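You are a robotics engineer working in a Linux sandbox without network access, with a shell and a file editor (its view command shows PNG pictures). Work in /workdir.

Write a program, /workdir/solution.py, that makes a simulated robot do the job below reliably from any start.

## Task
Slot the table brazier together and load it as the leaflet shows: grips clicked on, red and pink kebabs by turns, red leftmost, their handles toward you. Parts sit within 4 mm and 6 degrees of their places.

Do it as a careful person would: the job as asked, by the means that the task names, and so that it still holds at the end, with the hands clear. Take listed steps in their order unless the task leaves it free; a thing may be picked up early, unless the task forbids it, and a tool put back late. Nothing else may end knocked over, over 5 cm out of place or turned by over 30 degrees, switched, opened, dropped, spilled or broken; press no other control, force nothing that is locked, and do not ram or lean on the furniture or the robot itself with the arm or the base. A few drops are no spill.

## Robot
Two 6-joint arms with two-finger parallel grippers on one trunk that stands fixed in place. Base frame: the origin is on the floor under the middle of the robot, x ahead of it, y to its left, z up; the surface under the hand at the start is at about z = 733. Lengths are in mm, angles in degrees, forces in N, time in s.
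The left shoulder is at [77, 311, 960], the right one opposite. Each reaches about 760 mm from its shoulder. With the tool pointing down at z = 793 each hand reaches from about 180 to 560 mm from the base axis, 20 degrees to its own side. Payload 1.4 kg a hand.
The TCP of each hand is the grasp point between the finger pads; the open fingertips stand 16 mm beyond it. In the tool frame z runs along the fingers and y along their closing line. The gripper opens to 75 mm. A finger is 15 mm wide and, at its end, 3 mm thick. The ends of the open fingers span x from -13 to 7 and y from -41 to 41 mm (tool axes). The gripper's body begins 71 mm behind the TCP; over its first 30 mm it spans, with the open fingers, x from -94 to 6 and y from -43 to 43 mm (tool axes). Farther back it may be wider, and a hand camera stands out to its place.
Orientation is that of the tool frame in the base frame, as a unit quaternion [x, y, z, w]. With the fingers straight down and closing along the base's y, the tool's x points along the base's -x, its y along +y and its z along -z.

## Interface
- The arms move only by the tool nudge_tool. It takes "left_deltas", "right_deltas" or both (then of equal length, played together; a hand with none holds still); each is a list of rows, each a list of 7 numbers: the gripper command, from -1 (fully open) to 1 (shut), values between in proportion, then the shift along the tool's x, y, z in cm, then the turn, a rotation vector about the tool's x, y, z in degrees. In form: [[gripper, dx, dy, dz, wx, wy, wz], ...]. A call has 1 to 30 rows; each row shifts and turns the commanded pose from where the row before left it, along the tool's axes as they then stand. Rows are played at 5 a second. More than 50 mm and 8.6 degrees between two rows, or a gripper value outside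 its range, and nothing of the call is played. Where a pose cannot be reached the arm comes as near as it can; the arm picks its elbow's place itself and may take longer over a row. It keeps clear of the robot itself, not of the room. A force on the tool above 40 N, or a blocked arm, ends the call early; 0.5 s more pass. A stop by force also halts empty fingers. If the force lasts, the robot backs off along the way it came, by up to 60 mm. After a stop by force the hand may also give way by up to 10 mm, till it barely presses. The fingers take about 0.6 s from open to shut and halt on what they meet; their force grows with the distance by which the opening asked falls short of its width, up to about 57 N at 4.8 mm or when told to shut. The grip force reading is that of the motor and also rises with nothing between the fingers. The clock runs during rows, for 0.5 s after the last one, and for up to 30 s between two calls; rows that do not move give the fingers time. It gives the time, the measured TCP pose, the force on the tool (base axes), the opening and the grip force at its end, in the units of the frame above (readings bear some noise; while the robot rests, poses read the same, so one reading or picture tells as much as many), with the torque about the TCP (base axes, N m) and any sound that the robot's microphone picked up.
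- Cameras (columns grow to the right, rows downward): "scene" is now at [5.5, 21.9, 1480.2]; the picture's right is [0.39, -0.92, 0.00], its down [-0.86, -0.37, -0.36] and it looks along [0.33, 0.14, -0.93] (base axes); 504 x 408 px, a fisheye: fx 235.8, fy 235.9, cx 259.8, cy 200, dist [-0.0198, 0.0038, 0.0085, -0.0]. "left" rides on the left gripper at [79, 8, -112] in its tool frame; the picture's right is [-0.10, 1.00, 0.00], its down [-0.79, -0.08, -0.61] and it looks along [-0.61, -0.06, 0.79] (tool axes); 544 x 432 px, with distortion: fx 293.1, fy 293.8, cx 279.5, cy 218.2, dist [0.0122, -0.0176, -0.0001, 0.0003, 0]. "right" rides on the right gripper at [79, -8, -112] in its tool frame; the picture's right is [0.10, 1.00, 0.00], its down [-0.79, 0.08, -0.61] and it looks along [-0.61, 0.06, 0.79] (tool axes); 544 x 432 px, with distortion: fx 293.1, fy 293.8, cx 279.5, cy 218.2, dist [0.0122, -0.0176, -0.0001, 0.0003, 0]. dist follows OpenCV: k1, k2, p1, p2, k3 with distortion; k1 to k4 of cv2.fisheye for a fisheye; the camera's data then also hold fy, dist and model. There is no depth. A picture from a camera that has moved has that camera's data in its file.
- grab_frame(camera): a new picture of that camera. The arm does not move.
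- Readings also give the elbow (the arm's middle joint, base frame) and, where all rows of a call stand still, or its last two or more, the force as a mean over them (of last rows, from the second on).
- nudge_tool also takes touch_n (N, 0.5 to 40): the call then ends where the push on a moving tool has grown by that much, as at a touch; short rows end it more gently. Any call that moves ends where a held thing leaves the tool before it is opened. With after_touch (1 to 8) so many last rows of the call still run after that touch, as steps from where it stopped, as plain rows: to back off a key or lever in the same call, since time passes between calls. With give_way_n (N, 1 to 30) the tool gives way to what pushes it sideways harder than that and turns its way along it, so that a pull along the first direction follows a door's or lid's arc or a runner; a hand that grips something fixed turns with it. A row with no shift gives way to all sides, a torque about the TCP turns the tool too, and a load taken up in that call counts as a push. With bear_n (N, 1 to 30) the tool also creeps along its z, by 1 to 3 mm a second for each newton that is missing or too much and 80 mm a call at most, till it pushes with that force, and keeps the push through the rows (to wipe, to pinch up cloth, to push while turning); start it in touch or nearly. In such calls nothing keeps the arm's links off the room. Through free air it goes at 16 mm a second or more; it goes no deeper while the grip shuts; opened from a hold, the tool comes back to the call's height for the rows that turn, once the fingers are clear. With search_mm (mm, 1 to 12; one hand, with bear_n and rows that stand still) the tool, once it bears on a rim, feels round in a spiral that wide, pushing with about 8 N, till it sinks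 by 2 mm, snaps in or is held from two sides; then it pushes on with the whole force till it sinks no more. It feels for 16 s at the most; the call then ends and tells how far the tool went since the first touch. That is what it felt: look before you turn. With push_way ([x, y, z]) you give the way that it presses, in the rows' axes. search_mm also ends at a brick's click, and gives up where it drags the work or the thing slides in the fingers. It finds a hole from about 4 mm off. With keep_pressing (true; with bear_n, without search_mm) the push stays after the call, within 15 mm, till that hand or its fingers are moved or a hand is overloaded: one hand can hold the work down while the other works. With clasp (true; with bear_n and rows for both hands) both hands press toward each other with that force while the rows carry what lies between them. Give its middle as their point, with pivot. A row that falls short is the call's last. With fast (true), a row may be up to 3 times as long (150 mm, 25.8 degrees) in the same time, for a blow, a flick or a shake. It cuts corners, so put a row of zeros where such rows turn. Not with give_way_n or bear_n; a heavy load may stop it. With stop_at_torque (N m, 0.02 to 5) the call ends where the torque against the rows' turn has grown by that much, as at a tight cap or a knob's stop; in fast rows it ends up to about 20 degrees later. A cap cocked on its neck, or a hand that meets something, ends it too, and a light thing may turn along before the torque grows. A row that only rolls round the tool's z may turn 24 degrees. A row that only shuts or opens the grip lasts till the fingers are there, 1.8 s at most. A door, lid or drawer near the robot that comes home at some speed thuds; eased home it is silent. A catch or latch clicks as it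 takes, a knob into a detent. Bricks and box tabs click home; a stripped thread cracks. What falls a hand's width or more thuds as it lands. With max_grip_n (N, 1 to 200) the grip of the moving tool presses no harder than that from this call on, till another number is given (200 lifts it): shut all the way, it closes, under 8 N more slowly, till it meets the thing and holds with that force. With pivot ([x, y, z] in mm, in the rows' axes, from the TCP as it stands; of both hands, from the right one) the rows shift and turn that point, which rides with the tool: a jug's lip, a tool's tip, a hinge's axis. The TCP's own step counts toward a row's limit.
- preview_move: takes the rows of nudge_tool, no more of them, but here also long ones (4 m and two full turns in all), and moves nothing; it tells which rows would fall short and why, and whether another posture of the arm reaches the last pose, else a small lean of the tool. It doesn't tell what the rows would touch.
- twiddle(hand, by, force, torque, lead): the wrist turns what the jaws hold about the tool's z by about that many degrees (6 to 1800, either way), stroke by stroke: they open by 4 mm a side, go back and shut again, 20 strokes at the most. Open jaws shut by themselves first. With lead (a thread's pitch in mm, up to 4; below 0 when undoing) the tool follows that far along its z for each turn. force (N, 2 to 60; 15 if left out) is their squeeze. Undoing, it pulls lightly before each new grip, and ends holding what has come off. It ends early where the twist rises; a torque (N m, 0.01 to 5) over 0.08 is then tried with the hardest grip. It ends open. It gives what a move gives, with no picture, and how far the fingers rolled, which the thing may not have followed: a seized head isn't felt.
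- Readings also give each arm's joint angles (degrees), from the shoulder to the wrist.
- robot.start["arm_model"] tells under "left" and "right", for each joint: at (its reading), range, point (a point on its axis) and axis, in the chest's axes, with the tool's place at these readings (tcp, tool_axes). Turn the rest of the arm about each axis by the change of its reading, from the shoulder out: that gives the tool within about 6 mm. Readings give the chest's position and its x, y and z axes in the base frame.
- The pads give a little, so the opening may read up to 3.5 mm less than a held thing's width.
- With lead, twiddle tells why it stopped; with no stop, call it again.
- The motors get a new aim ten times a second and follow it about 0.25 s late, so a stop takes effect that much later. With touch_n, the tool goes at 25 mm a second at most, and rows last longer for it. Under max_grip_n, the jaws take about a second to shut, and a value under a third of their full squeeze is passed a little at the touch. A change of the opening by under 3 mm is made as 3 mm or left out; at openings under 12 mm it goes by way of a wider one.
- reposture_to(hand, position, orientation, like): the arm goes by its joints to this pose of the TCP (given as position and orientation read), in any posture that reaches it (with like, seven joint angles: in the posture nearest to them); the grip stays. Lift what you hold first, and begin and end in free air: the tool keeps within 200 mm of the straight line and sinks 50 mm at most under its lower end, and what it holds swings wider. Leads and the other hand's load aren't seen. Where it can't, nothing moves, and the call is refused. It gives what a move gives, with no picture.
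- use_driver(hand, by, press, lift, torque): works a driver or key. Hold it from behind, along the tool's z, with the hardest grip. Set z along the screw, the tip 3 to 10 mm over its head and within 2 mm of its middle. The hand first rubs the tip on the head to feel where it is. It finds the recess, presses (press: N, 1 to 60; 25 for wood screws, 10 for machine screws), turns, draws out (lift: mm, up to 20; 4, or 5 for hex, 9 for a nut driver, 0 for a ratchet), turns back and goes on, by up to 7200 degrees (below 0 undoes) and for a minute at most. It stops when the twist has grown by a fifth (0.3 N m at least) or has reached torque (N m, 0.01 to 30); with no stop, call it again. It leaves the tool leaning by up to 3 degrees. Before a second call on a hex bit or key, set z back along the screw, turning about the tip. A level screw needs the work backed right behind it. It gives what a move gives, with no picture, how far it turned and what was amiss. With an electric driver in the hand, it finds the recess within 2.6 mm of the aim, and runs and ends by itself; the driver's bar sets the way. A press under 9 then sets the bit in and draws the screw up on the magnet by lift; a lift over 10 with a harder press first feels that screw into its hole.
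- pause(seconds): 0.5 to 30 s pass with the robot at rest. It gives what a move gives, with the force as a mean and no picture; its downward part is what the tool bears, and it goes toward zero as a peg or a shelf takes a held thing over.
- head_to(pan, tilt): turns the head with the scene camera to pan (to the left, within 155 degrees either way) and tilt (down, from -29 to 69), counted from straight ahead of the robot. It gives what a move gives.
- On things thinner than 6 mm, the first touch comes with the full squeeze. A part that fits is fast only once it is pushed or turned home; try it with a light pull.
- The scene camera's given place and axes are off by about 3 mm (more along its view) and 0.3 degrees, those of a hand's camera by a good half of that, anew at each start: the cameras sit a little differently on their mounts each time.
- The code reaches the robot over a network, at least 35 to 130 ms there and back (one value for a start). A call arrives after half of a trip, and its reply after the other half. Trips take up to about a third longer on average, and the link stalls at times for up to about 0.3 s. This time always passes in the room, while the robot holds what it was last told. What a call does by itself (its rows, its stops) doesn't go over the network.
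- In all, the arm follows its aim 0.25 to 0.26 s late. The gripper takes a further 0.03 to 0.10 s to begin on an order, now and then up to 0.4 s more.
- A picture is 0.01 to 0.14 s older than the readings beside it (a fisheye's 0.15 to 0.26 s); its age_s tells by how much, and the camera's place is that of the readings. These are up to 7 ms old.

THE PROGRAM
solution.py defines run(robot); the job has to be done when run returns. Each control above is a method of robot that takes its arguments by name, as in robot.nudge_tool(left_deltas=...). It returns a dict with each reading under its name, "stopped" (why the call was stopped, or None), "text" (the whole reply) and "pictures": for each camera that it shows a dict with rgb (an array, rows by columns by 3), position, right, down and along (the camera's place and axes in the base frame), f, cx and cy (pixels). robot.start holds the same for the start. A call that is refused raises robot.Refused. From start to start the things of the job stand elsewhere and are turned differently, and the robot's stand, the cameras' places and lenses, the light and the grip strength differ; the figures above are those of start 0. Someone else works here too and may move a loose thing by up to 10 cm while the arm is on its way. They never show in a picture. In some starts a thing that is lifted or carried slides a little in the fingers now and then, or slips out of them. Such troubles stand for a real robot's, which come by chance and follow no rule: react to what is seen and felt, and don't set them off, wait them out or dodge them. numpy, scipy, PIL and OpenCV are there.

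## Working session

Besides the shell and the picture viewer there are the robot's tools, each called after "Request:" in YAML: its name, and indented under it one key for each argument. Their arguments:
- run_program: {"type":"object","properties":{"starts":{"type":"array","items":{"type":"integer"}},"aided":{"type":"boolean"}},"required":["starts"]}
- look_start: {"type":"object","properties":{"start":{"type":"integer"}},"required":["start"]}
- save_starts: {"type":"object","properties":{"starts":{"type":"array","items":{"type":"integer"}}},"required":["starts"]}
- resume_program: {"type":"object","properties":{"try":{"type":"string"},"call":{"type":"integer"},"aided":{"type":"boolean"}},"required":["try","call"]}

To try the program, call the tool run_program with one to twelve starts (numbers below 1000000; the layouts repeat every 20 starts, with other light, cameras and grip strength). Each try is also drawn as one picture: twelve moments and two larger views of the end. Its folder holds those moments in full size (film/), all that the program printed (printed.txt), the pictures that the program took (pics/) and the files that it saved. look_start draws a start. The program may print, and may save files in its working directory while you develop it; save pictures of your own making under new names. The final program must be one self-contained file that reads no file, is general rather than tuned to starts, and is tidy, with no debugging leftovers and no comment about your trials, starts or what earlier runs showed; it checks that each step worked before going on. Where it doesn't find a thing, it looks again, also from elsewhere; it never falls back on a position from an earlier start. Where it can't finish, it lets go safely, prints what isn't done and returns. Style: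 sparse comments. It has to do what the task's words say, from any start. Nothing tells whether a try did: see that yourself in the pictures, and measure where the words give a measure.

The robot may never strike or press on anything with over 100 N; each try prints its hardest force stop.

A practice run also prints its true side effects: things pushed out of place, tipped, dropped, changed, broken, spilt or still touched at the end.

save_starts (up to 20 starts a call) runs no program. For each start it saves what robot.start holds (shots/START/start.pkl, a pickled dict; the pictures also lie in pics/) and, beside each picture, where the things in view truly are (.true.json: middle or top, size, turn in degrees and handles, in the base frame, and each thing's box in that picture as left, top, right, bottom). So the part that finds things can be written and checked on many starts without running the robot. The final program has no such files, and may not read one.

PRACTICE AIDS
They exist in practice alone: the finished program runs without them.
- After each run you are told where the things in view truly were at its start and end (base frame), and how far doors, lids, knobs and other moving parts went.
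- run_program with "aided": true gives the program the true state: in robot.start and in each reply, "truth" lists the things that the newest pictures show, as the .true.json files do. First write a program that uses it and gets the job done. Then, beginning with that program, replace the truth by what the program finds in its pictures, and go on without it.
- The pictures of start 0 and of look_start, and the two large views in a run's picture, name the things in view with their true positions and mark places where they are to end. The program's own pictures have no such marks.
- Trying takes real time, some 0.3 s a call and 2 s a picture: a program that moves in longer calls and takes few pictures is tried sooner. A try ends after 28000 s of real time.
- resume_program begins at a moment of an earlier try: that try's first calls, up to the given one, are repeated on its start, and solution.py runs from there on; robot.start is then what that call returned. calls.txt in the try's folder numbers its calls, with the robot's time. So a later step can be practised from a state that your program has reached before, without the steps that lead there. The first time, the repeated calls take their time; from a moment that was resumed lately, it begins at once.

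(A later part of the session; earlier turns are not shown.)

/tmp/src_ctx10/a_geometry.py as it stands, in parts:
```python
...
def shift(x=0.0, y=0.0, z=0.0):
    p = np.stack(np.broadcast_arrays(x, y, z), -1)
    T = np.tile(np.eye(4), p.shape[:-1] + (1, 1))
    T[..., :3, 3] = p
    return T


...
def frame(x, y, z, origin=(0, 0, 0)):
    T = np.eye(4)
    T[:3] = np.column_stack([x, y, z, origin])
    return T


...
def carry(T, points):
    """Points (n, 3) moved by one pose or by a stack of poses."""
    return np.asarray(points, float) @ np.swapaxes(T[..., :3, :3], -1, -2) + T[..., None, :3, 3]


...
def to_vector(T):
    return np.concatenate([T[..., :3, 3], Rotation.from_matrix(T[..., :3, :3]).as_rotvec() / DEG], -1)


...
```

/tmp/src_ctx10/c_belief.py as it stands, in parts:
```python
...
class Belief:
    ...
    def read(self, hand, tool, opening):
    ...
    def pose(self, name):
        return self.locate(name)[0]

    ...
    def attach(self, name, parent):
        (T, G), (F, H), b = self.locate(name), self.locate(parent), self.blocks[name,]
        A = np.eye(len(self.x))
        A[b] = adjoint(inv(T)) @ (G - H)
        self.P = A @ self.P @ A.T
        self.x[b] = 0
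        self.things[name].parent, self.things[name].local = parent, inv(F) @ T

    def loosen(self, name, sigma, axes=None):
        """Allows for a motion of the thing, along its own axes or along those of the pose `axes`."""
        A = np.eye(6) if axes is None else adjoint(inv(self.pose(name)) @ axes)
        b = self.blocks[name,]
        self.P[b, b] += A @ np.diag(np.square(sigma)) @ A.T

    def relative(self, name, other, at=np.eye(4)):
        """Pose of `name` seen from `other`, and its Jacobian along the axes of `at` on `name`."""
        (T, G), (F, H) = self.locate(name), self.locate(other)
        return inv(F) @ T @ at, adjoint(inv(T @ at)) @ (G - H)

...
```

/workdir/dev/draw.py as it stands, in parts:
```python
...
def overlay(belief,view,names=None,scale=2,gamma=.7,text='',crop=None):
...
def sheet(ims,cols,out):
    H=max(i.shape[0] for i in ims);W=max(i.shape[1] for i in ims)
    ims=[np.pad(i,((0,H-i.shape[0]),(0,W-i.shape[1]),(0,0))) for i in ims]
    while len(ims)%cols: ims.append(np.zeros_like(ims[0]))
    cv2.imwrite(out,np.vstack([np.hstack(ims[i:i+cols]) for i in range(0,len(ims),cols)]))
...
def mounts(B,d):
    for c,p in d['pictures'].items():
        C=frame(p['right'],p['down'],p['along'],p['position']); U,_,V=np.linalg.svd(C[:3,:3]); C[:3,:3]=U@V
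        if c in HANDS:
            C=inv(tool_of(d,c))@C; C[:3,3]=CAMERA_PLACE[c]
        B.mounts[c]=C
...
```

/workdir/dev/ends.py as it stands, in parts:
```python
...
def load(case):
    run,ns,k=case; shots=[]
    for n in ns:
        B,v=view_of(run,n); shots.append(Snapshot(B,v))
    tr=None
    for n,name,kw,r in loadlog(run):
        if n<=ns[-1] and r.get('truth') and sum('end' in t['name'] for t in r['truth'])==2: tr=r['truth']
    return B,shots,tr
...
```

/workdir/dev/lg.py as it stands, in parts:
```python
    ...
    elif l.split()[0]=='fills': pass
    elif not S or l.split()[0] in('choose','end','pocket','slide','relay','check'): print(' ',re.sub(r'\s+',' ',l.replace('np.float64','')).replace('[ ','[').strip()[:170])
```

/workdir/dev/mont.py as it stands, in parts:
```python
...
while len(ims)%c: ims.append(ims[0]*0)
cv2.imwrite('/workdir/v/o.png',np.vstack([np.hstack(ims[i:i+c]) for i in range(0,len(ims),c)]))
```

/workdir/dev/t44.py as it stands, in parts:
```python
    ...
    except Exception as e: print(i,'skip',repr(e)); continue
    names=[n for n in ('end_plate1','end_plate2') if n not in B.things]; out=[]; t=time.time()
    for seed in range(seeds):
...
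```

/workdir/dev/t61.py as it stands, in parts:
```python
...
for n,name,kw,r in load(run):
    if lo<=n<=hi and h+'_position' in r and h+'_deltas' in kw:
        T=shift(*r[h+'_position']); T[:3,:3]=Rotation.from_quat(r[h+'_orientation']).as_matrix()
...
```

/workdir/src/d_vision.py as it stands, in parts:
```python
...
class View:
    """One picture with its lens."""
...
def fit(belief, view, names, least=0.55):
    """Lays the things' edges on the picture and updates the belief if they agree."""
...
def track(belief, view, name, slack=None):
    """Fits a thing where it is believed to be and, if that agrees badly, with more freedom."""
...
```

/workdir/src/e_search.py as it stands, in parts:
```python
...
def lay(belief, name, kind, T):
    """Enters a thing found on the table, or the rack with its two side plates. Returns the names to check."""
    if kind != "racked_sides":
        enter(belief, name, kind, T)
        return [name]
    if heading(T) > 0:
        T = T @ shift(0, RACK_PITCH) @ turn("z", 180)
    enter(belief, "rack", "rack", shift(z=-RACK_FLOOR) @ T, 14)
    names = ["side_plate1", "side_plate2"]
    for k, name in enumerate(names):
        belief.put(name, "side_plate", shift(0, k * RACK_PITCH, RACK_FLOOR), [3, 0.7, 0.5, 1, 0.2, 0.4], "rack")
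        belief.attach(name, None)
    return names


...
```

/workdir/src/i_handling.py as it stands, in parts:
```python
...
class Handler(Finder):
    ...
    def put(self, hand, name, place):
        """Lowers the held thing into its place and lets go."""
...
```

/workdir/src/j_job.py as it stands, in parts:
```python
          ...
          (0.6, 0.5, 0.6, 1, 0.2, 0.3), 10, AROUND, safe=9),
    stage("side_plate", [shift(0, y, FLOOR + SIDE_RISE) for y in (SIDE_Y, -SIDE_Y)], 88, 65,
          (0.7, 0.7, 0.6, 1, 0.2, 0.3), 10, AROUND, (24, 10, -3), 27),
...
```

```bash
cd /workdir/dev; cat > t62.py <<'EOF'
from hook import *
from j_job import *
import json
from PIL import Image
c,p,b0,B,txt=pickle.load(open('/workdir/runs/052_start107/obs/163.pk','rb')); B=pickle.loads(b0)
def view(n,c):
    f=f'/workdir/runs/051_start107/pics/{n}_{c}'; p=json.load(open(f+'.json')); p['rgb']=np.array(Image.open(f+'.png'))[...,:3]
    C=frame(p['right'],p['down'],p['along'],p['position']); C[:3,:3]=Rotation.from_matrix(C[:3,:3]).as_matrix()
    B.read(c,C@inv(B.mounts[c]),B.opening[c]); return View(c,p)
S='side_plate1'; P=shift(0,0,0); ims=[]
ck=pickle.load(open('/workdir/runs/052_start107/ck176.pk','rb')); place=ck['placed'][S]
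def mis(): 
    T=inv(place.pose)@B.relative(S,'base')[0]; return to_vector(T), carry(T,[(122,0,0),(-122,0,0)])-[(122,0,0),(-122,0,0)]
B.loosen('base',[6,6,.1,.1,.1,3]); B.loosen(S,[4,.5,4,.3,8,.3],B.pose('left')); B.opening['right']=4
for n,c in((238,'left'),(241,'left'),(242,'right'),(253,'right'),(254,'left')):
    if n==253: B.attach(S,'base'); B.put(S,'side_plate',shift(z=20)@place.pose,[3,4,8,3,5,3],'base')
    v=view(n,c); f=fit(B,v,['base','end_plate1','end_plate2'])
    r={m:track(B,v,m) for m in('end_plate1','end_plate2','base',S)}
    print(n,round(f.quality,2),{m:(round(f.seen),round(f.quality,2),round(f.step,1)) for m,f in r.items()},*mis())
    print('    E',[to_vector(B.relative(m,'base')[0]) for m in('end_plate1','end_plate2')], to_vector(B.pose('base')))
    if n!=238: ims.append(overlay(B,v,['base','end_plate1','end_plate2',S],scale=1.8,gamma=.55))
sheet(ims,2,'/workdir/v/o.png')
EOF
python3 t62.py | sed 's/np.float64//g'
```

```text
238 0.95 {'end_plate1': (27, (0.94), (0.3)), 'end_plate2': (0, 0.0, 0.0), 'base': (11, (0.95), (0.7)), 'side_plate1': (38, (0.84), (1.0))} [ 0.6  2.3 89.6 -0.4 -0.   0.1] [[ 0.6  2.5 89.6]
 [ 0.6  2.1 89.5]]
    E [array([-121.8,    0.3,    8.2,    0.1,    0.2,   89.9]), array([122.1,   0.6,   8.5,   0.1,  -0.1, -90. ])] [486.4 121.  732.6   0.    0.  104.4]
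241 0.84 {'end_plate1': (26, (0.85), (0.5)), 'end_plate2': (0, 0.0, 0.0), 'base': (10, (0.94), (0.1)), 'side_plate1': (38, (0.8), (0.6))} [ 2.7  0.9 72.6 -0.4 -0.6 -0.3] [[ 2.7  0.3 73.9]
 [ 2.7  1.5 71.4]]
    E [array([-121.8,    0.3,    8.3,    0.1,    0.2,   89.9]), array([122.1,   0.6,   8.5,   0.1,  -0.1, -90. ])] [486.5 121.2 732.6  -0.    0.  104.4]
242 0.87 {'end_plate1': (17, (0.84), (0.3)), 'end_plate2': (15, (0.92), (0.3)), 'base': (9, (0.78), (0.2)), 'side_plate1': (64, (0.86), (2.5))} [-1.7  1.1 70.3 -0.4 -0.1 -0.3] [[-1.7  0.4 70.5]
 [-1.7  1.7 70.2]]
    E [array([-121.9,    0.3,    8.3,    0.1,    0.1,   89.9]), array([122. ,   0.6,   8.4,   0.1,   0.1, -90. ])] [485.6 120.8 732.6   0.1   0.  104.3]
253 0.39 {'end_plate1': (19, (0.22), (0.2)), 'end_plate2': (17, (0.51), (0.6)), 'base': (4, (0.68), (0.1)), 'side_plate1': (65, (0.91), (1.5))} [ 0.9 -3.6 25.4 -0.7  4.4  1.4] [[ 0.5 -0.7 16.1]
 [ 1.3 -6.5 34.7]]
    E [array([-121.9,    0.4,    8.4,    0.1,    0.1,   89.9]), array([122. ,   0.6,   8.4,   0.1,   0.1, -90. ])] [485.6 120.8 732.6   0.1   0.  104.3]
254 0.81 {'end_plate1': (22, (0.77), (0.5)), 'end_plate2': (0, 0.0, 0.0), 'base': (11, (0.86), (0.4)), 'side_plate1': (32, (0.96), (2.7))} [ 0.9 -2.5 25.7 -0.1  4.4  1.4] [[ 0.5  0.4 16.4]
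 [ 1.3 -5.4 35. ]]
    E [array([-121.9,    0.4,    8.3,    0.1,    0.1,   90. ]), array([122.1,   0.6,   8.4,   0.1,   0.1, -90. ])] [485.6 121.  732.6   0.1   0.  104.3]
```

View /workdir/v/o.png

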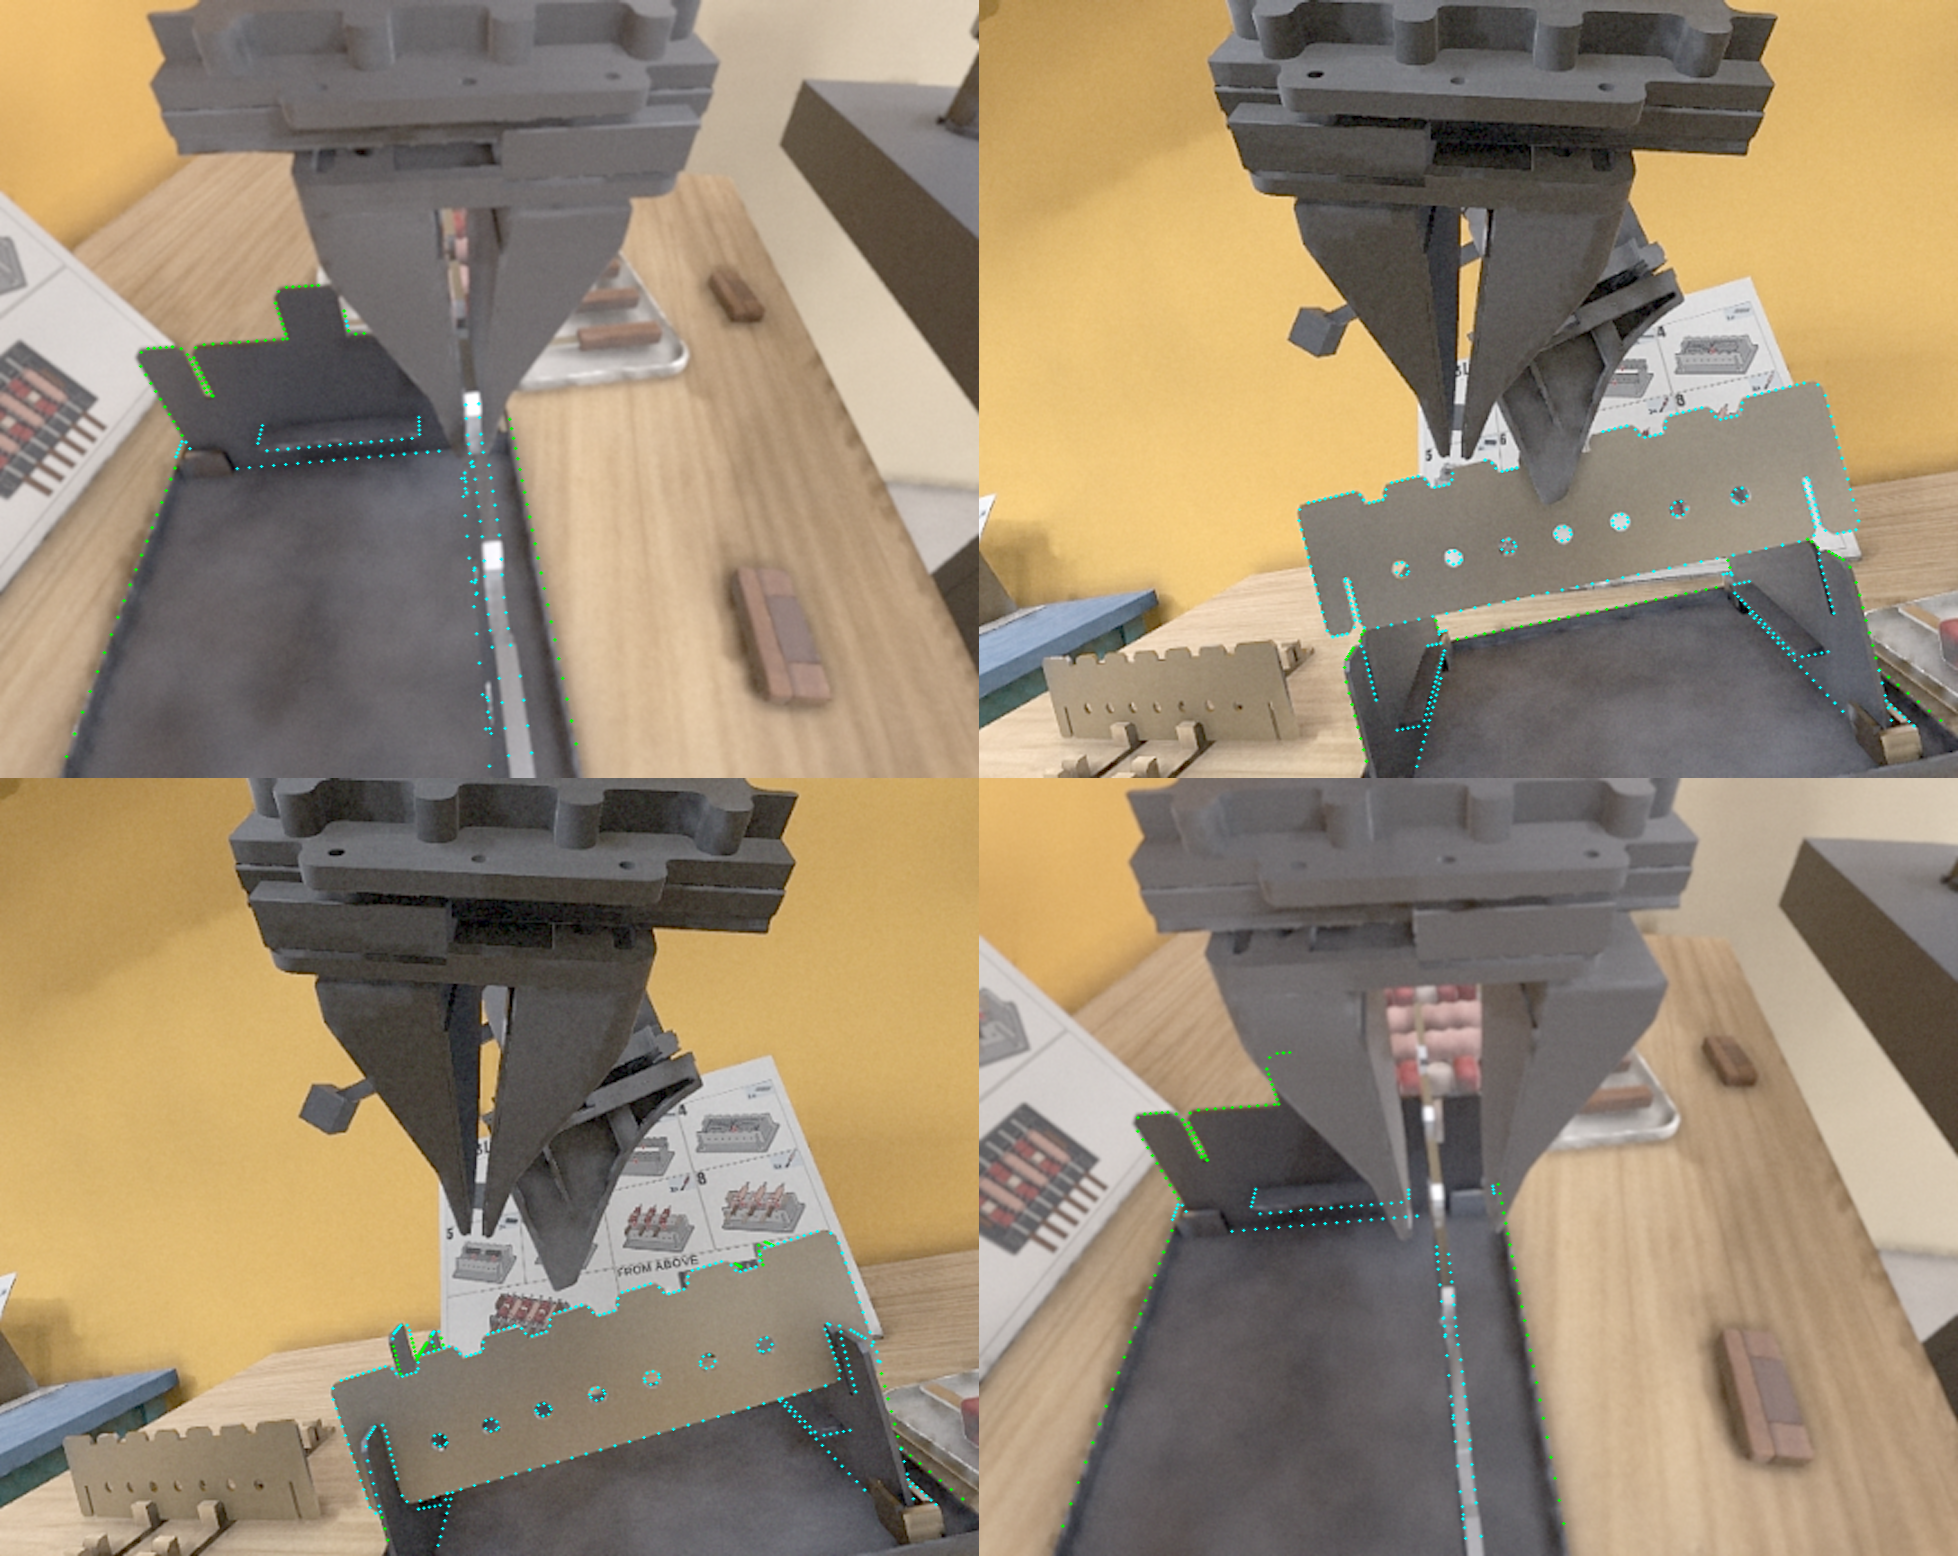

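```bash
cd /workdir/dev; cat > t63.py <<'EOF'
import glob,re,collections,numpy as np
D=collections.defaultdict(list); Q=collections.defaultdict(list)
for f in sorted(glob.glob('/workdir/runs/0[2-5]*/dev.log')):
    L=open(f).read().split('\n'); kind=None
    for i,l in enumerate(L):
        m=re.match(r'\s+put (\w+?)\d? ',l)
        if m: kind=m[1]
        if l.strip().startswith('down [') and kind:
            v=[float(x) for x in re.findall(r'-?\d+\.?\d*',l)]; D[kind].append((v[2],f.split('/')[3],v[:6]))
            j=i+1
            while j<len(L) and L[j].strip().startswith('press'): j+=1
            m=re.match(r'\s+\[(\d+)\] (\w) .*?\*:(\d+)/(\d+)/',L[j]) if j<len(L) else None
            if m: Q[kind].append((int(m[4]),int(m[3]),f.split('/')[3],m[1],m[2],v[2]))
for k in D:
    a=np.array([d[0] for d in D[k]]); print(k,len(a),np.percentile(a,[0,50,90,95,100]))
    if 'plate' in k: print('   ',*[(d[1],d[2]) for d in D[k] if d[0]>3],sep='\n    ')
    q=np.array([x[:2] for x in Q[k]]); print('  post q',np.percentile(q[:,0],[0,2,5,10,50]),'seen',np.percentile(q[:,1],[0,5,50]),[x for x in Q[k] if x[0]<66])
EOF
python3 t63.py; grep -n "end_plate\|side_plate" ../src/b_shapes.py | head; sed -n '/def end_plate/,/^def [a-d]/p' ../src/b_shapes.py | head -50
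```

```text
end_plate 62 [-3.1  -1.5  -0.8  -0.61  4.4 ]
   
    ('040_start37', [-6.6, -1.2, 4.4, -1.0, 1.5, -0.6])
  post q [73.   76.44 79.05 80.   87.5 ] seen [27. 30. 38.] []
side_plate 52 [-3.2   -1.1    5.17  33.645 34.8  ]
   
    ('043_start56', [5.1, 3.2, 15.3, 0.0, -0.7, 0.8])
    ('046_start45', [-3.5, -2.2, 33.7, -0.3, 0.8, -0.3])
    ('046_start45', [-4.1, -1.4, 33.6, -0.4, 1.1, 0.0])
    ('046_start45', [-5.3, -3.9, 33.8, -0.6, 1.1, -0.2])
    ('052_start105', [-3.2, -1.3, 34.8, -0.6, 0.9, -0.1])
    ('052_start105', [-2.2, -2.4, 5.7, -1.1, 0.6, -0.4])
  post q [65.  65.  72.  73.2 83. ] seen [29.  35.6 50. ] [(65, 53, '042_start23', '176', 'R', -1.0), (65, 35, '046_start68', '186', 'R', -1.3)]
grate 22 [-2.1   -1.15  -0.9   -0.805 -0.7  ]
  post q [71.   73.52 77.1  79.   84.5 ] seen [ 4.  18.5 62.5] []
briquette 40 [-2.3   5.95  7.21  7.44  8.3 ]
  post q [ 0.   0.   0.  59.1 79.5] seen [0. 0. 9.] [(63, 9, '043_start31', '270', 'R', 6.5), (51, 6, '044_start35', '263', 'R', 6.2), (65, 7, '044_start57', '230', 'R', 5.7), (0, 0, '044_start76', '291', 'R', 6.4), (0, 0, '046_start50', '207', 'R', 6.4), (0, 0, '046_start66', '353', 'R', 4.7), (60, 6, '046_start79', '269', 'R', 5.8)]
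grip 35 [-1.5  -0.3   0.28  0.5   0.9 ]
  post q [69.   71.72 75.8  78.4  87.  ] seen [10. 11. 15.] []
red_kebab 51 [-1.9  -0.4   0.4   0.55  0.9 ]
  post q [74. 80. 81. 82. 90.] seen [ 4.   9.5 20. ] []
pink_kebab 48 [-2.5 -0.7  0.4  0.5  1. ]
  post q [65.   71.58 77.4  80.   90.5 ] seen [ 5.    8.35 17.  ] [(65, 13, '052_start107', '507', 'L', -0.8)]
121:def end_plate_shape():
132:def side_plate_shape():
218:SHAPES = dict(base=base_shape(), end_plate=end_plate_shape(), side_plate=side_plate_shape(), grate=grate_shape(),
def end_plate_shape():
    s = Shape()
    s.prism(mirrored([(90, 0), (90, 91), (86, 95), (70, 95), (67, 92), (67, 60), (63, 60), (63, 92), (60, 95),
                      (15, 95), (15, 121), (11, TAB_TOP)]), (-1.5, 1.5), DARK, UPRIGHT)
    for xs, zs in [((-90, 90), (0, 60)), ((-63, 63), (60, 95)), ((67, 90), (60, 95)), ((-90, -67), (60, 95)),
                   ((-15, 15), (95, TAB_TOP))]:
        s.block(xs, (-1.5, 1.5), zs, DARK)
    s.block((-45, 45), (-16, 16), (LEDGE - 4, LEDGE), DARK, edges=True)
    return s.finish()


def side_plate_shape():
    s = Shape()
    half = [(117, 0), (120, 3), (120, 30), (124, 30), (124, 3), (127, 0), (140, 0), (140, 71), (136, 75)]
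    for x in NOTCHES[:2:-1]:
        half += [(x + 9, 75), (x + 6, NOTCH), (x - 6, NOTCH), (x - 9, 75)]
    s.prism(mirrored(half), (-1.5, 1.5), ANY, UPRIGHT)
    for x in range(-90, 91, 30):
        s.prism(circle(4.5, 8, x, 28)[::-1], (-1.5, 1.5), ANY, UPRIGHT)
    for xs, zs in [((-120, 120), (0, 30)), ((124, 140), (0, 30)), ((-140, -124), (0, 30)), ((-140, 140), (30, NOTCH))]:
        s.block(xs, (-1.5, 1.5), zs, ANY)
    for a, b in zip((-148,) + NOTCHES, NOTCHES + (148,)):
        s.block((a + 8, b - 8), (-1.5, 1.5), (NOTCH, 75), ANY)
    return s.finish()


def grate_shape():
    s = Shape()
    s.prism(mirrored([(113.7, -58.4), (113.7, 58.4)]), (0, 3), DARK, face=7)
    bars = np.linspace(-55.3, 55.3, 9)
    for y in bars:
        s.block((-114, 114), (y - 3, y + 3), (0, 3), DARK)
    for x in (-110, 0, 110):
        s.block((x - 3.7, x + 3.7), (-58.4, 58.4), (0, 3), DARK)
    for a in (1, -1):
        x0, x1 = sorted((a * 3.5, a * 106.2))
        for y0, y1 in zip(bars[:-1] + 3, bars[1:] - 3):
            s.prism([(x0, y0), (x0, y1), (x1, y1), (x1, y0)], (0, 3), DARK, face=7)
        for y in (-22.5, 22.5):
            s.block(sorted((a * 36, a * 97)), (y - 3, y + 3), (3, 12), DARK)
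    s.block((-2.2, 2.2), (-13.5, 13.5), (3, 31.5), DARK, edges=True)
    return s.finish(20)


def briquette_shape():
```

```bash
cd /workdir; cat src/e_search.py | sed -n 150,401p
```

```text
        out = np.abs(b[k, i, None]) * s[i, 6:9] + np.abs(a[k, i, None]) * s[i, 9:12]
        inner, outer = (np.einsum("nij,nj->ni", poses[k, :3, :3], s[i, :3] + side * unit(out)) + poses[k, :3, 3]
                        for side in (-reach, reach))
        step = np.tanh(norm(shot.lookup(shot.smooth, outer) - shot.lookup(shot.smooth, inner)) / 0.3)
        own = shot.lookup(evidence, inner, channel=s[i, 15].astype(int)) > 0
        total = total + np.bincount(k, step * own * s[i, 14] * norm(np.cross(rays[k], s[i, 3:6])), len(poses))
    return total


def outline(kind):
    """The corners of a thing's coloured parts, and their middle."""
    corners = np.vstack([points for points, _ in OUTLINES[kind]])
    return corners, (corners.min(0) + corners.max(0)) / 2


def scatter(belief, shots, kind, turns, rng, near=None):
    """Poses with the given turns and any heading: around a point, else where the pictures show the thing's colour."""
    middle = outline(kind)[1]
    spots = table_spots(belief.front, TABLE + RAISED.get(kind, 0) + middle[2])
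    if near is None:
        shown = sum(shot.lookup(evidence, spots, channel=OUTLINES[kind][-1][1]) for shot, evidence in shots)
        odds = np.maximum(shown.astype(float), 0) ** 2 + 1e-6
    else:
        odds = np.exp(-(norm((spots - near)[:, :2]) / 110) ** 2) + 1e-9
    spots = spots[rng.choice(len(spots), len(turns), p=odds / odds.sum())]
    return shift(*spots.T) @ turn("z", rng.uniform(0, 360, len(turns))) @ turns @ shift(*-middle)


def anneal(belief, kind, poses, rest, rate, rng, free):
    """Improves poses by ever finer random steps. Returns the best ones that differ."""
    corners, middle = outline(kind)
    radius, freedom = norm(corners - middle).max(), np.array([1, 1, free, free, free, 1])
    box = np.array(list(itertools.product(*zip(corners.min(0), corners.max(0)))))
    for scale in (20, 14, 10, 7, 5, 3.5, 2.5, 1.5, 1):
        poses = rest(poses)
        x, y, _ = carry(poses, [middle])[:, 0].T
        score = rate(poses, scale) * (x > belief.front) * (np.abs(y - 20) < 570)
        order, marks, best = np.argsort(-score), carry(poses, box), []
        while len(order) and len(best) < (1 + 3 * free) * (30 if scale > 7 else 10):
            best.append(order[0])
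            order = order[norm(marks[order] - marks[order[0]]).max(1) > 20]
        if scale == 1:
            return poses[[k for k in best if score[k] >= 0.6 * score[best[0]]] or best[:1]]
        seeds = poses[np.repeat(best, 12 + 150 // np.arange(2, len(best) + 2))]
        if kind in FLIPS and scale > 3:
            seeds[::4] = seeds[::4] @ shift(z=FLIPS[kind]) @ turn("y", 180)
        steps = rng.normal(size=(len(seeds), 6)) * freedom * np.repeat((scale, 1.3 * scale / radius / DEG), 3)
        pivots = shift(*carry(seeds, [middle])[:, 0].T)
        steps = pivots @ from_vector(steps * rng.uniform(0.2, 1, (len(seeds), 1))) @ inv(pivots)
        poses = np.vstack([poses[best], steps @ seeds])


def propose(belief, shot, kind, rng):
    """Poses on the table in which a thing best explains the picture, each with the share of it that shows."""
    shots = [(shot, shot.evidence(belief))]

    def rest(poses):
        return shift(z=TABLE + RAISED.get(kind, 0) - carry(poses, outline(kind)[0])[..., 2].min(1)) @ poses

    def rate(poses, scale):
        score, whole = coverage(shots, kind, poses, 120 if scale > 7 else 400)
        if kind in ("briquette", "grip"):
            return 1.45 * score - 0.45 * coverage(shots, kind, poses, 120, 1.8)[0]
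        return score * (score / whole) ** (2 * (kind == "racked_sides"))

    poses = scatter(belief, shots, kind, turn("x", rng.choice(TILTS.get(kind, [0]), 3000)), rng)
    poses = anneal(belief, kind, poses, rest, rate, rng, False)
    return [(T, fill) for T, fill in zip(poses, np.divide(*coverage(shots, kind, poses, 400))) if fill > 0.1]


def cells(points):
    return points[..., :2] / 2 + (0, 400)


def relief(belief, names):
    """A map of the heights of the named things over the table."""
    heights = np.zeros((800, 500), np.float32)
    solids = [carry(belief.pose(name), corners) for name in names for corners, _ in belief.shape(name).solids]
    for corners in sorted(solids, key=lambda corners: corners[:, 2].max()):
        pixels = cv2.convexHull(cells(corners).round().astype(np.int32))
        cv2.fillConvexPoly(heights, pixels, max(corners[:, 2].max() - TABLE, 0.1))
    return heights


def fallen_evidence(belief, shot):
    """The evidence for a thing that may lie in the brazier or on the rack."""
    evidence = shot.evidence(belief, ("base", "grate", "rack"))
    # Within the dark brazier, a thing shows by its smooth faces and by edges that are not the brazier's own.
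    for name in belief.named("base", "side_plate", "end_plate"):
        evidence[cv2.morphologyEx(shot.mask(belief, [name], 0), cv2.MORPH_GRADIENT, square(9)) > 0, DARK] = 0
    grain = cv2.erode(cv2.blur(np.hypot(*np.gradient(shot.smooth[..., 0])), (5, 5)), square(7))
    evidence[..., DARK] -= 1.3 * np.maximum(evidence[..., DARK], 0) * ramp(grain, 0.02, 0.036)
    # Bare metal mirrors the room, so it may have any colour but that of the known things.
    evidence[..., BRASS] = (shot.hidden | shot.mask(belief, set(belief.things) - {"base", "rack"}, 3)) == 0
    return evidence


def propose_leaning(belief, snapshots, kind, rng, near=None):
    """Poses of any slant in which a thing's outline fits the pictures. It is low over the table or, if it has
    fallen near a point, lies on whatever is there."""
    fallen, count = near is not None, 16000
    shots = [(shot, fallen_evidence(belief, shot) if fallen else shot.evidence(belief, ["leaflet"]))
             for shot in snapshots]
    heights = relief(belief, set(belief.things) - {"leaflet"} if fallen else ())
    points = SHAPES[kind].skin if fallen else outline(kind)[0]

    def rest(poses):
        X = carry(poses, points[::len(points) // 200 + 1])
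        low = (X[..., 2] - TABLE - np.maximum(sample(heights, cells(X)) - 5, 0)).min(1)
        lift = low if len(poses) < count else rng.normal(0, 15, count)
        return shift(z=np.clip(lift, 0, 8 if fallen else 30) - low) @ poses

    def rate(poses, scale):
        fill = np.divide(*coverage(shots, kind, poses, 120))
        reach = np.clip(scale / 2, 2, 10 if "plate" in kind else 4)
        return outline_match(shots, kind, poses, reach) * ramp(fill, -0.2 * fallen, 0.8)

    roll, pitch = rng.normal(0, rng.choice((0, 8, 25), (2, count)))
    turns = turn("y", pitch * fallen) @ turn("x", rng.choice(TILTS.get(kind, [0]), count) + roll)
    poses = anneal(belief, kind, scatter(belief, shots, kind, turns, rng, near), rest, rate, rng, True)
    # A briquette is the same on each of its six faces; how a kebab is rolled hardly shows.
    roll = np.arctan2(poses[:, 2, 1], poses[:, 2, 2]) / DEG
    return poses @ turn("x", wrap(roll, 60) - roll if kind == "briquette" else -roll * ("kebab" in kind))


def is_gone(belief, shot, name):
    """Whether the picture speaks against the thing's believed place more than for it."""
    shots = [(shot, shot.evidence(belief, [name]))]
    score, whole = coverage(shots, belief.things[name].kind, belief.pose(name)[None], 400)
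    FILLS.append(f"{name}:{score[0] / whole[0]:.2f}")  # DEV
    return score[0] < -0.1 * whole[0]
FILLS=[]  # DEV


def enter(belief, name, kind, T, far=5.0, leaning=False):
    """Puts a thing into the belief at a pose that is good to about `far`."""
    belief.put(name, kind, T, [0.01] * 6)
    angle = far / SHAPES[kind].radius / DEG
    sigma = [far, far, far, angle, angle, angle] if leaning else [far, far, 0.5, 0.3, 0.3, angle]
    belief.loosen(name, sigma, shift(*carry(T, [SHAPES[kind].middle])[0]))


def lay(belief, name, kind, T):
    """Enters a thing found on the table, or the rack with its two side plates. Returns the names to check."""
    if kind != "racked_sides":
        enter(belief, name, kind, T)
        return [name]
    if heading(T) > 0:
        T = T @ shift(0, RACK_PITCH) @ turn("z", 180)
    enter(belief, "rack", "rack", shift(z=-RACK_FLOOR) @ T, 14)
    names = ["side_plate1", "side_plate2"]
    for k, name in enumerate(names):
        belief.put(name, "side_plate", shift(0, k * RACK_PITCH, RACK_FLOOR), [3, 0.7, 0.5, 1, 0.2, 0.4], "rack")
        belief.attach(name, None)
    return names


def adopt_best(belief, trials):
    """Makes the belief the one with the best score. Returns that score."""
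    score, best = max(trials, key=lambda trial: trial[0], default=(0.0, belief))
    vars(belief).update(vars(best))
    return score


def adopt(belief, view, name, kind, candidates):
    """Enters a thing at the candidate pose whose edges agree best with the picture. Returns whether any did."""
    trials = []
    for T, fill in candidates:
        trial = copy.deepcopy(belief)
        score = fill + fit(trial, view, lay(trial, name, kind, T), 0.45).quality
        trials += [(score, trial)] * int(score > 0.85)
        if score > 1.4:
            break
    return adopt_best(belief, trials) > 0


def spot(belief, shot, name, kind, rng):
    return adopt(belief, shot.view, name, kind, propose(belief, shot, kind, rng)[:4])


def recall(belief, shots, name):
    """Fits a thing in earlier pictures of the hands' cameras. Returns the share of its edges that agree."""
    now, fits = belief.joints, []
    for shot in [shot for shot in shots[::-1] if shot.view.camera in HANDS] * 2:
        belief.joints = shot.joints
        fits.append(fit(belief, shot.view, [name], 0.5))
    belief.joints, fits = now, fits[len(fits) // 2:]
    return sum(f.quality * f.seen for f in fits) / (sum(f.seen for f in fits) + 10)


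def place_leaning(belief, shots, name, kind, rng, near=None, likely=()):
    """Enters a thing at the likely or proposed pose whose edges agree best with the pictures. Returns how well."""
    belief.things.pop(name, None)
    trials = []
    for T in [*likely, *propose_leaning(belief, shots, kind, rng, near)[:4]]:
        trial = copy.deepcopy(belief)
        enter(trial, name, kind, T, 5, True)
        trials.append((recall(trial, shots, name), trial))
        TRIALS.append((trial.pose(name), trials[-1][0]))  # DEV
        if trials[-1][0] > (0.55 if near is None else 0.75):
            break
    return adopt_best(belief, trials)
TRIALS=[]  # DEV


def place_end_plates(belief, shots, names, rng):
    """Enters the end plates, each in turn with the other one known. Returns how well each agrees."""
    agreement = dict.fromkeys(names, 0.0)
    for name in names * len(names):
        if agreement[name] < 0.55:
            agreement[name] = place_leaning(belief, shots, name, "end_plate", rng)
    return agreement


def pocket_side(belief, shot, name):
    """Above 0 if a grip's pocket, or the seams round it, show on the side where it is believed to be, else below."""
    T = inv(shot.pose) @ belief.pose(name)
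    _, front, top = unit(inv(T)[:3, 3] - (0, 0, 13))

    def patch(xs, ys, zs):
        points = np.stack(np.meshgrid(xs, ys, zs, indexing="ij"), -1).squeeze()
        return sample(shot.view.log, shot.view.project(carry(T, points))).mean(-1).T

    def seams(face):
        return np.ptp(face[:15, 13:26].mean(0)) + np.ptp(face[:15, -26:-13].mean(0)) + np.ptp(face[23:34].mean(1))

    face = patch(np.arange(-25, 25.1, 0.5), 6.1 * np.sign(front), np.arange(2, 24.1, 0.5))
    end = patch(np.arange(-11, 11.1), np.arange(-5, 5.1, 0.5), 13 + 12.6 * np.sign(top)).mean(1)
    mouth = ramp(min(end[:7].max(), end[-7:].max()) - end[5:-5].min(), 0.3, 1)
    return ramp(abs(front), 0.3, 0.7) * (seams(face) - seams(face[::-1])) - top * mouth


def settle_grip(belief, shots, name):
    """Enters a grip standing or lying, whichever the pictures bear out. Returns whether they leave no doubt."""
    T, trials = belief.pose(name), []
    low = carry(T, SHAPES["grip"].corners)[:, 2].min()
    standing = shift(*carry(T, [(0, 0, 13)])[0, :2], low if low > TABLE + 3 else TABLE) @ turn("z", heading(T))
    for rest in (standing, standing @ shift(0, 13, 6.1) @ turn("x", 90)):
        trial = copy.deepcopy(belief)
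        enter(trial, name, "grip", rest, 6)
        agreement = recall(trial, shots, name)
        pocket = np.mean([pocket_side(trial, shot, name) for shot in shots])
        score = agreement + min(abs(pocket), 0.5) / 3
        trials.append(SimpleNamespace(pose=trial.pose(name), score=score, pocket=pocket))
    best = max(trials, key=lambda trial: trial.score)
    GRIPS[:] = [(round(t.score, 2), round(t.pocket, 2)) for t in trials]  # DEV
    lead = abs(trials[0].score - trials[1].score)
    if best.score < 0.5 or lead < 0.12 or best is trials[1] and abs(best.pocket) < 0.2:
        return False
    enter(belief, name, "grip", best.pose @ shift(z=26) @ turn("y", 180) if best.pocket < -0.2 else best.pose, 1.5)
    return True
GRIPS=[]  # DEV
```

```bash
cd /workdir; cat src/h_grasps.py; cat dev/ed.py
```

```text
from g_looking import *  # DEV


# ---------------------------------------------------------------- grasps

X_AXIS, Y_AXIS = np.eye(3)[:2]
GRASP = np.dtype([("pose", float, (4, 4)), ("held", float, (4, 4)), ("style", "U5")] + [
    (field, float) for field in ("cost", "give", "run", "push", "lift", "width", "opening", "force")])
TIP_GAP = 1.5


def span(limit, step):
    return np.arange(-limit, limit + 1, step)


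def grasp(pose, held, style, cost, width, opening, give=0.0, run=12.0, push=0.0, lift=40.0, force=200):
    """The tool comes along its z for `run`, to `pose` on the thing and `push` beyond; once lifted, it is at `held`."""
    return tuple(map(locals().get, GRASP.names))


def pinches(points, closing, leans, bite, width, opening, cost=0.0, style="flat", at=np.eye(4), **more):
    """Tool poses on a thing. The fingertips reach `bite` past a point, or up to `give` less where the table is in
    the way, and lean from the thing's upright about the closing line."""
    rows = []
    for (k, point), y, lean in itertools.product(enumerate(points), (closing, -closing), leans):
        T = at @ frame(np.cross(UP, y), y, -UP, point) @ turn("y", lean) @ shift(z=bite - 16)
        rows.append(grasp(T, T, style, cost + 0.5 * (k > 0), width, opening, **more))
    return rows


def ledge_pinches():
    """Pinches on the ledge of a fallen end plate. Taken askew, the plate turns square to the pads as it lifts."""
    rows = []
    for face, sign, skew, lean in itertools.product((1, -1), (1, -1), span(35, 5), span(45, 15)):
        y, z = sign * UP, -face * Y_AXIS
        square = frame(np.cross(y, z), y, z, (0, face * 9.5, LEDGE - 2))
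        T = square @ turn("x", skew) @ turn("y", lean)
        width = 4 * np.cos(skew * DEG) + 12.5 * abs(np.sin(skew * DEG))
        opening = 2 * round(max(width + 9, 19) / 2)
        tips = np.array(list(itertools.product((-5.5, 6.5), (-opening / 2 - 3, opening / 2 + 3), (16,))))
        depth = ((face * carry(T, tips)[:, 1]).min() - 2) / -(face * T[1, 2])
        push = (opening - width) / 2 * abs(np.tan(skew * DEG)) + 2
        held = square @ turn("y", lean) @ shift(z=-10 - abs(skew) / 10)
        cost = 2 + (skew / 18) ** 2 + (lean / 40) ** 2
        rows.append(grasp(T @ shift(z=depth), held, "skew", cost, 4, opening, push=push, lift=75))
    return rows


def rims(*places):
    return [shift(x, 0, z) @ turn("y", angle) for x, z, angle in places]


FEET = rims((0, 0, 180), (60, 0, 180), (-60, 0, 180))
END_RIMS = rims((90, 15, 90), (-90, 15, -90), (0, TAB_TOP, 0), (46, 95, 0), (-46, 95, 0), (79, 95, 0), (-79, 95, 0))
TEETH = rims(*[(x, 75, 0) for x in span(76, 38)])


def rim_pinches(places):
    """Pinches on the raised rims of a fallen plate, askew like those on a ledge."""
    rows = []
    for rim, skew in itertools.product(places, (22, 29, 36, -22, -29, -36)):
        for square, *_ in pinches([(0, 0, 0)], Y_AXIS, span(40, 20), 14, 3, 20, at=rim):
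            T = square @ shift(z=9) @ turn("x", skew) @ shift(z=-9)
            cost = 2.5 + (skew / 20) ** 2 + abs(rim[0, 3]) / 60
            rows.append(grasp(T, square, "skew", cost, 3, 20, run=28, lift=110))
    return rows


FOOT_PINCHES = [row for rim in FEET for row in pinches([(0, 0, 0)], Y_AXIS, span(40, 20), 24, 3, 24, 1, at=rim)]
GRASPS = dict(
    base=pinches([(x, y, 14) for x in (0, 60, -60) for y in (101, -101)], Y_AXIS, span(20, 10), 3, 3, 22)
    + pinches([(x, 0, 14) for x in (148.5, -148.5)], X_AXIS, span(20, 10), 3, 3, 22),
    end_plate=pinches([(0, 0, 96), (35, 0, 80), (-35, 0, 80)], Y_AXIS, span(50, 10), 8, 3, 24)
    + pinches([(0, 0, 110)], X_AXIS, span(40, 10), 8, 30, 46, 1.5, "edge")
    + FOOT_PINCHES + ledge_pinches() + rim_pinches(FEET + END_RIMS),
    side_plate=pinches([(0, 0, 55), (38, 0, 55), (-38, 0, 55)], Y_AXIS, span(54, 9), 10, 3, 22)
    + FOOT_PINCHES + rim_pinches(FEET + TEETH),
    grate=pinches([(0, 0, 19)], X_AXIS, span(32, 8), 11, 5.5, 28),
    briquette=[row for opening, cost in ((60, 0), (48, 0.8)) for row in pinches(
        [(0, 0, 0), (22, 0, 0), (-22, 0, 0)], Y_AXIS, span(60, 10), 11, 36, opening, cost, "edge", give=7, force=20)]
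    + [row for roll, width in ((0, 36), (30, 31), (-30, 31)) for row in pinches(
        [(x, 0, 0) for x in (0, 15, -15, 30, -30)], Y_AXIS, span(40, 20), 1, width, width + 10, 3, "edge",
        turn("x", roll), force=20)],
    grip=pinches([(0, 0, 16)], Y_AXIS, span(40, 10), 11, 13, 30, give=4)
    + [row for at in turn("x", [90, -90]) for row in
       pinches([(0, 0, 0)], X_AXIS, span(30, 10), 6, 60, 75, 0, "ends", shift(z=10) @ at, give=5)
       + pinches([(0, 0, 0)], Y_AXIS, span(15, 15), 6, 26, 42, 0, "width", shift(z=13) @ at, give=5)]
    + pinches([(0, 0, 0)], X_AXIS, span(40, 10), 8, 60, 75, 2, "ends", shift(z=6) @ turn("x", 180)),
    red_kebab=pinches([(-112, 0, 0), (-125, 0, 0)], Y_AXIS, span(48, 8), 11, 16.5, 32, give=4, force=22)
    + [row for bite, cost in ((9, 4), (1, 5)) for row in pinches(
        [(-20, 0, 0), (-41, 0, 0)], Y_AXIS, span(48, 12), bite, 28, 40, cost, "edge", force=6)],
    # Mince dents under any grip that could hold the skewer level by its handle.
    pink_kebab=[row for roll, bite, cost in ((0, 11, 0), (0, 6, 1.2), (10, 6, 2), (-10, 6, 2), (0, 1, 5))
                for row in pinches([(-20, 0, 0), (-41, 0, 0)], Y_AXIS, span(48, 8), bite, 23, 32, cost, "edge",
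                                   turn("x", roll), give=max(bite - 5, 0), force=4)])


@functools.lru_cache
def sound_grasps(kind):
    def sound(g):
        hand, own = hand_shape("left", g.opening), carry(inv(g.pose @ shift(z=g.push)), SHAPES[kind].skin)
        body = inside(hand, own[own[:, 2] < -67]).min(initial=9)
        return body > 1 and inside(SHAPES[kind], carry(g.pose, hand.skin)).min() > 0.2

    choices = np.array(GRASPS[kind], GRASP).view(np.recarray)
    return choices[list(map(sound, choices))]


def grasps(kind):
    """The grasps in which the open hand keeps clear of the thing itself."""
    return sound_grasps(kind).copy()


def lowest(hand, tools, openings):
    """Height over the table of the open hand's lowest corner."""
    out = np.zeros(len(tools))
    for size in set(openings):
        out[openings == size] = carry(tools[openings == size], hand_shape(hand, size).corners)[..., 2].min(-1)
    return out - TABLE


def grasps_at(hand, kind, T):
    """The grasps on a thing at T that its support leaves room for."""
    choices = grasps(kind)
    tools = T @ choices.pose
    height = carry(T, SHAPES[kind].corners)[:, 2].min() - TABLE
    support = height * (height > 2) * (choices.give > 0)
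    back = np.maximum(support + TIP_GAP - lowest(hand, tools, choices.opening), 0) / np.maximum(-tools[:, 2, 2], 1e-3)
    choices.cost[(choices.style == "skew") & (T[2, 2] > 0.9)] = np.inf
    choices.cost += np.where((back <= choices.give) & (tools[:, 2, 2] < -0.3), 0.2 * back, np.inf)
    retreat = shift(z=-np.minimum(back, choices.give))
    choices.pose, choices.held = choices.pose @ retreat, choices.held @ retreat
    return choices


def grounded(shape, T):
    return shift(z=TABLE - carry(T, shape.corners)[..., 2].min(-1)) @ T


def settled(shape, T):
    """The pose that a thing left nearly upright on the table rocks into."""
    return grounded(shape, shift(*T[:3, 3]) @ turn("z", heading(T)) if T[2, 2] > 0.9 else T)


def headroom(belief, name, T, tools):
    """The lift that brings the fingertips clear of the thing's top."""
    return carry(T, belief.shape(name).corners)[:, 2].max() - carry(tools, [(0, 0, 16)])[..., 0, 2] + 15


def tilt(tools):
    return np.arccos(np.clip(-tools[..., 2, 2], -1, 1)) / DEG


def awkwardness(belief, hand, tools, lifted, least=2.5):
    """Cost of working with the tool in these poses; infinite out of reach."""
    spare = np.minimum(belief.solve(hand, tools)[1], belief.solve(hand, lifted)[1])
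    clear = body_room(carry(tools, [(86, 0, -119)]))[..., 0] > 12
    return np.where(clear & (spare > least), (tilt(tools) / 40) ** 2 + 8 / np.maximum(spare, 1), np.inf)


def rate(belief, hand, name, T, choices, rise=0.0, least=2.5, tightest=2.0):
    """Cost of each grasp while the thing is at T; infinite where it cannot be done."""
    tools = T @ choices.pose
    lifted = shift(z=np.maximum(headroom(belief, name, T, tools), np.maximum(choices.lift, rise))) @ tools
    cost = awkwardness(belief, hand, tools @ shift(z=choices.push), lifted @ shift(z=choices.push), least)
    possible = np.isfinite(cost + choices.cost) & (lowest(hand, tools, choices.opening) > 0)
    cost[~possible] = np.inf
    ignore = [name, OTHER[hand]] + ["tray"] * ("kebab" in name)
    for size in set(choices.opening[possible]):
        k = np.flatnonzero((choices.opening == size) & possible)
        poses = np.array([tools[k], lifted[k], tools[k] @ shift(z=-choices.run[k])][:2 + (choices.run[k].max() > 12)])
        room = clearance(belief, hand, poses, size, ignore, {}, 12, 12).min(0)
        cost[k] += np.where(room > tightest, 0.2 * (12 - room), np.inf)
    return cost


def straddles(belief, names, tools, openings):
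    """Whether a rim of one of the named things would come between the fingertips."""
    tips = np.column_stack(grid((-5.5, 6.5), np.linspace(-0.55, 0.55, 25), 16))
    tips = np.einsum("nij,npj->npi", tools[:, :3, :3], tips * (1 + np.outer(openings - 1, Y_AXIS))[:, None])
    return distance_to(belief, names, tips + tools[:, None, :3, 3] + 2 * UP, 5).min(1) < 0


def burden(belief, name, others):
    """Cost for other things that lie in the way of lifting this one."""
    lifted = carry(shift(z=np.arange(8, 60, 2.5)) @ belief.pose(name), belief.shape(name).skin)
    return min((distance_to(belief, set(others) - {name}, lifted, 5) < 0).sum() / 4, 20)


def taking_costs(giver, hold, local, choices, costs):
    """Adds to the costs of the other hand's grasps for nearness to a hand that holds the thing at `local`."""
    costs = np.array(costs)
    for size in set(choices.opening[np.isfinite(costs)]):
        k = np.flatnonzero((choices.opening == size) & np.isfinite(costs))
        tools = local @ choices.pose[k] @ shift(z=[[0], [-25], [-50]])
        points = carry(tools, hand_shape(OTHER[giver], size).skin)
        apart = np.min([inside(hand_shape(giver, w), points).min((0, 2)) for w in (hold.width, hold.opening)], 0)
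        costs[k] += np.where(apart > 7.5, 30 / np.maximum(apart, 1), np.inf)
    return costs
import glob
def sub(f,a,b,n=1):
    f=glob.glob(f'/workdir/src/{f}_*.py')[0] if len(f)==1 else f
    s=open(f).read(); assert a in s,(f,a); open(f,'w').write(s.replace(a,b,n))
def between(f,a,b,new):
    "replaces from the start of a up to (not including) b"
    f=glob.glob(f'/workdir/src/{f}_*.py')[0] if len(f)==1 else f
    s=open(f).read(); i=s.index(a); j=s.index(b,i) if b else len(s); open(f,'w').write(s[:i]+new+s[j:])
```

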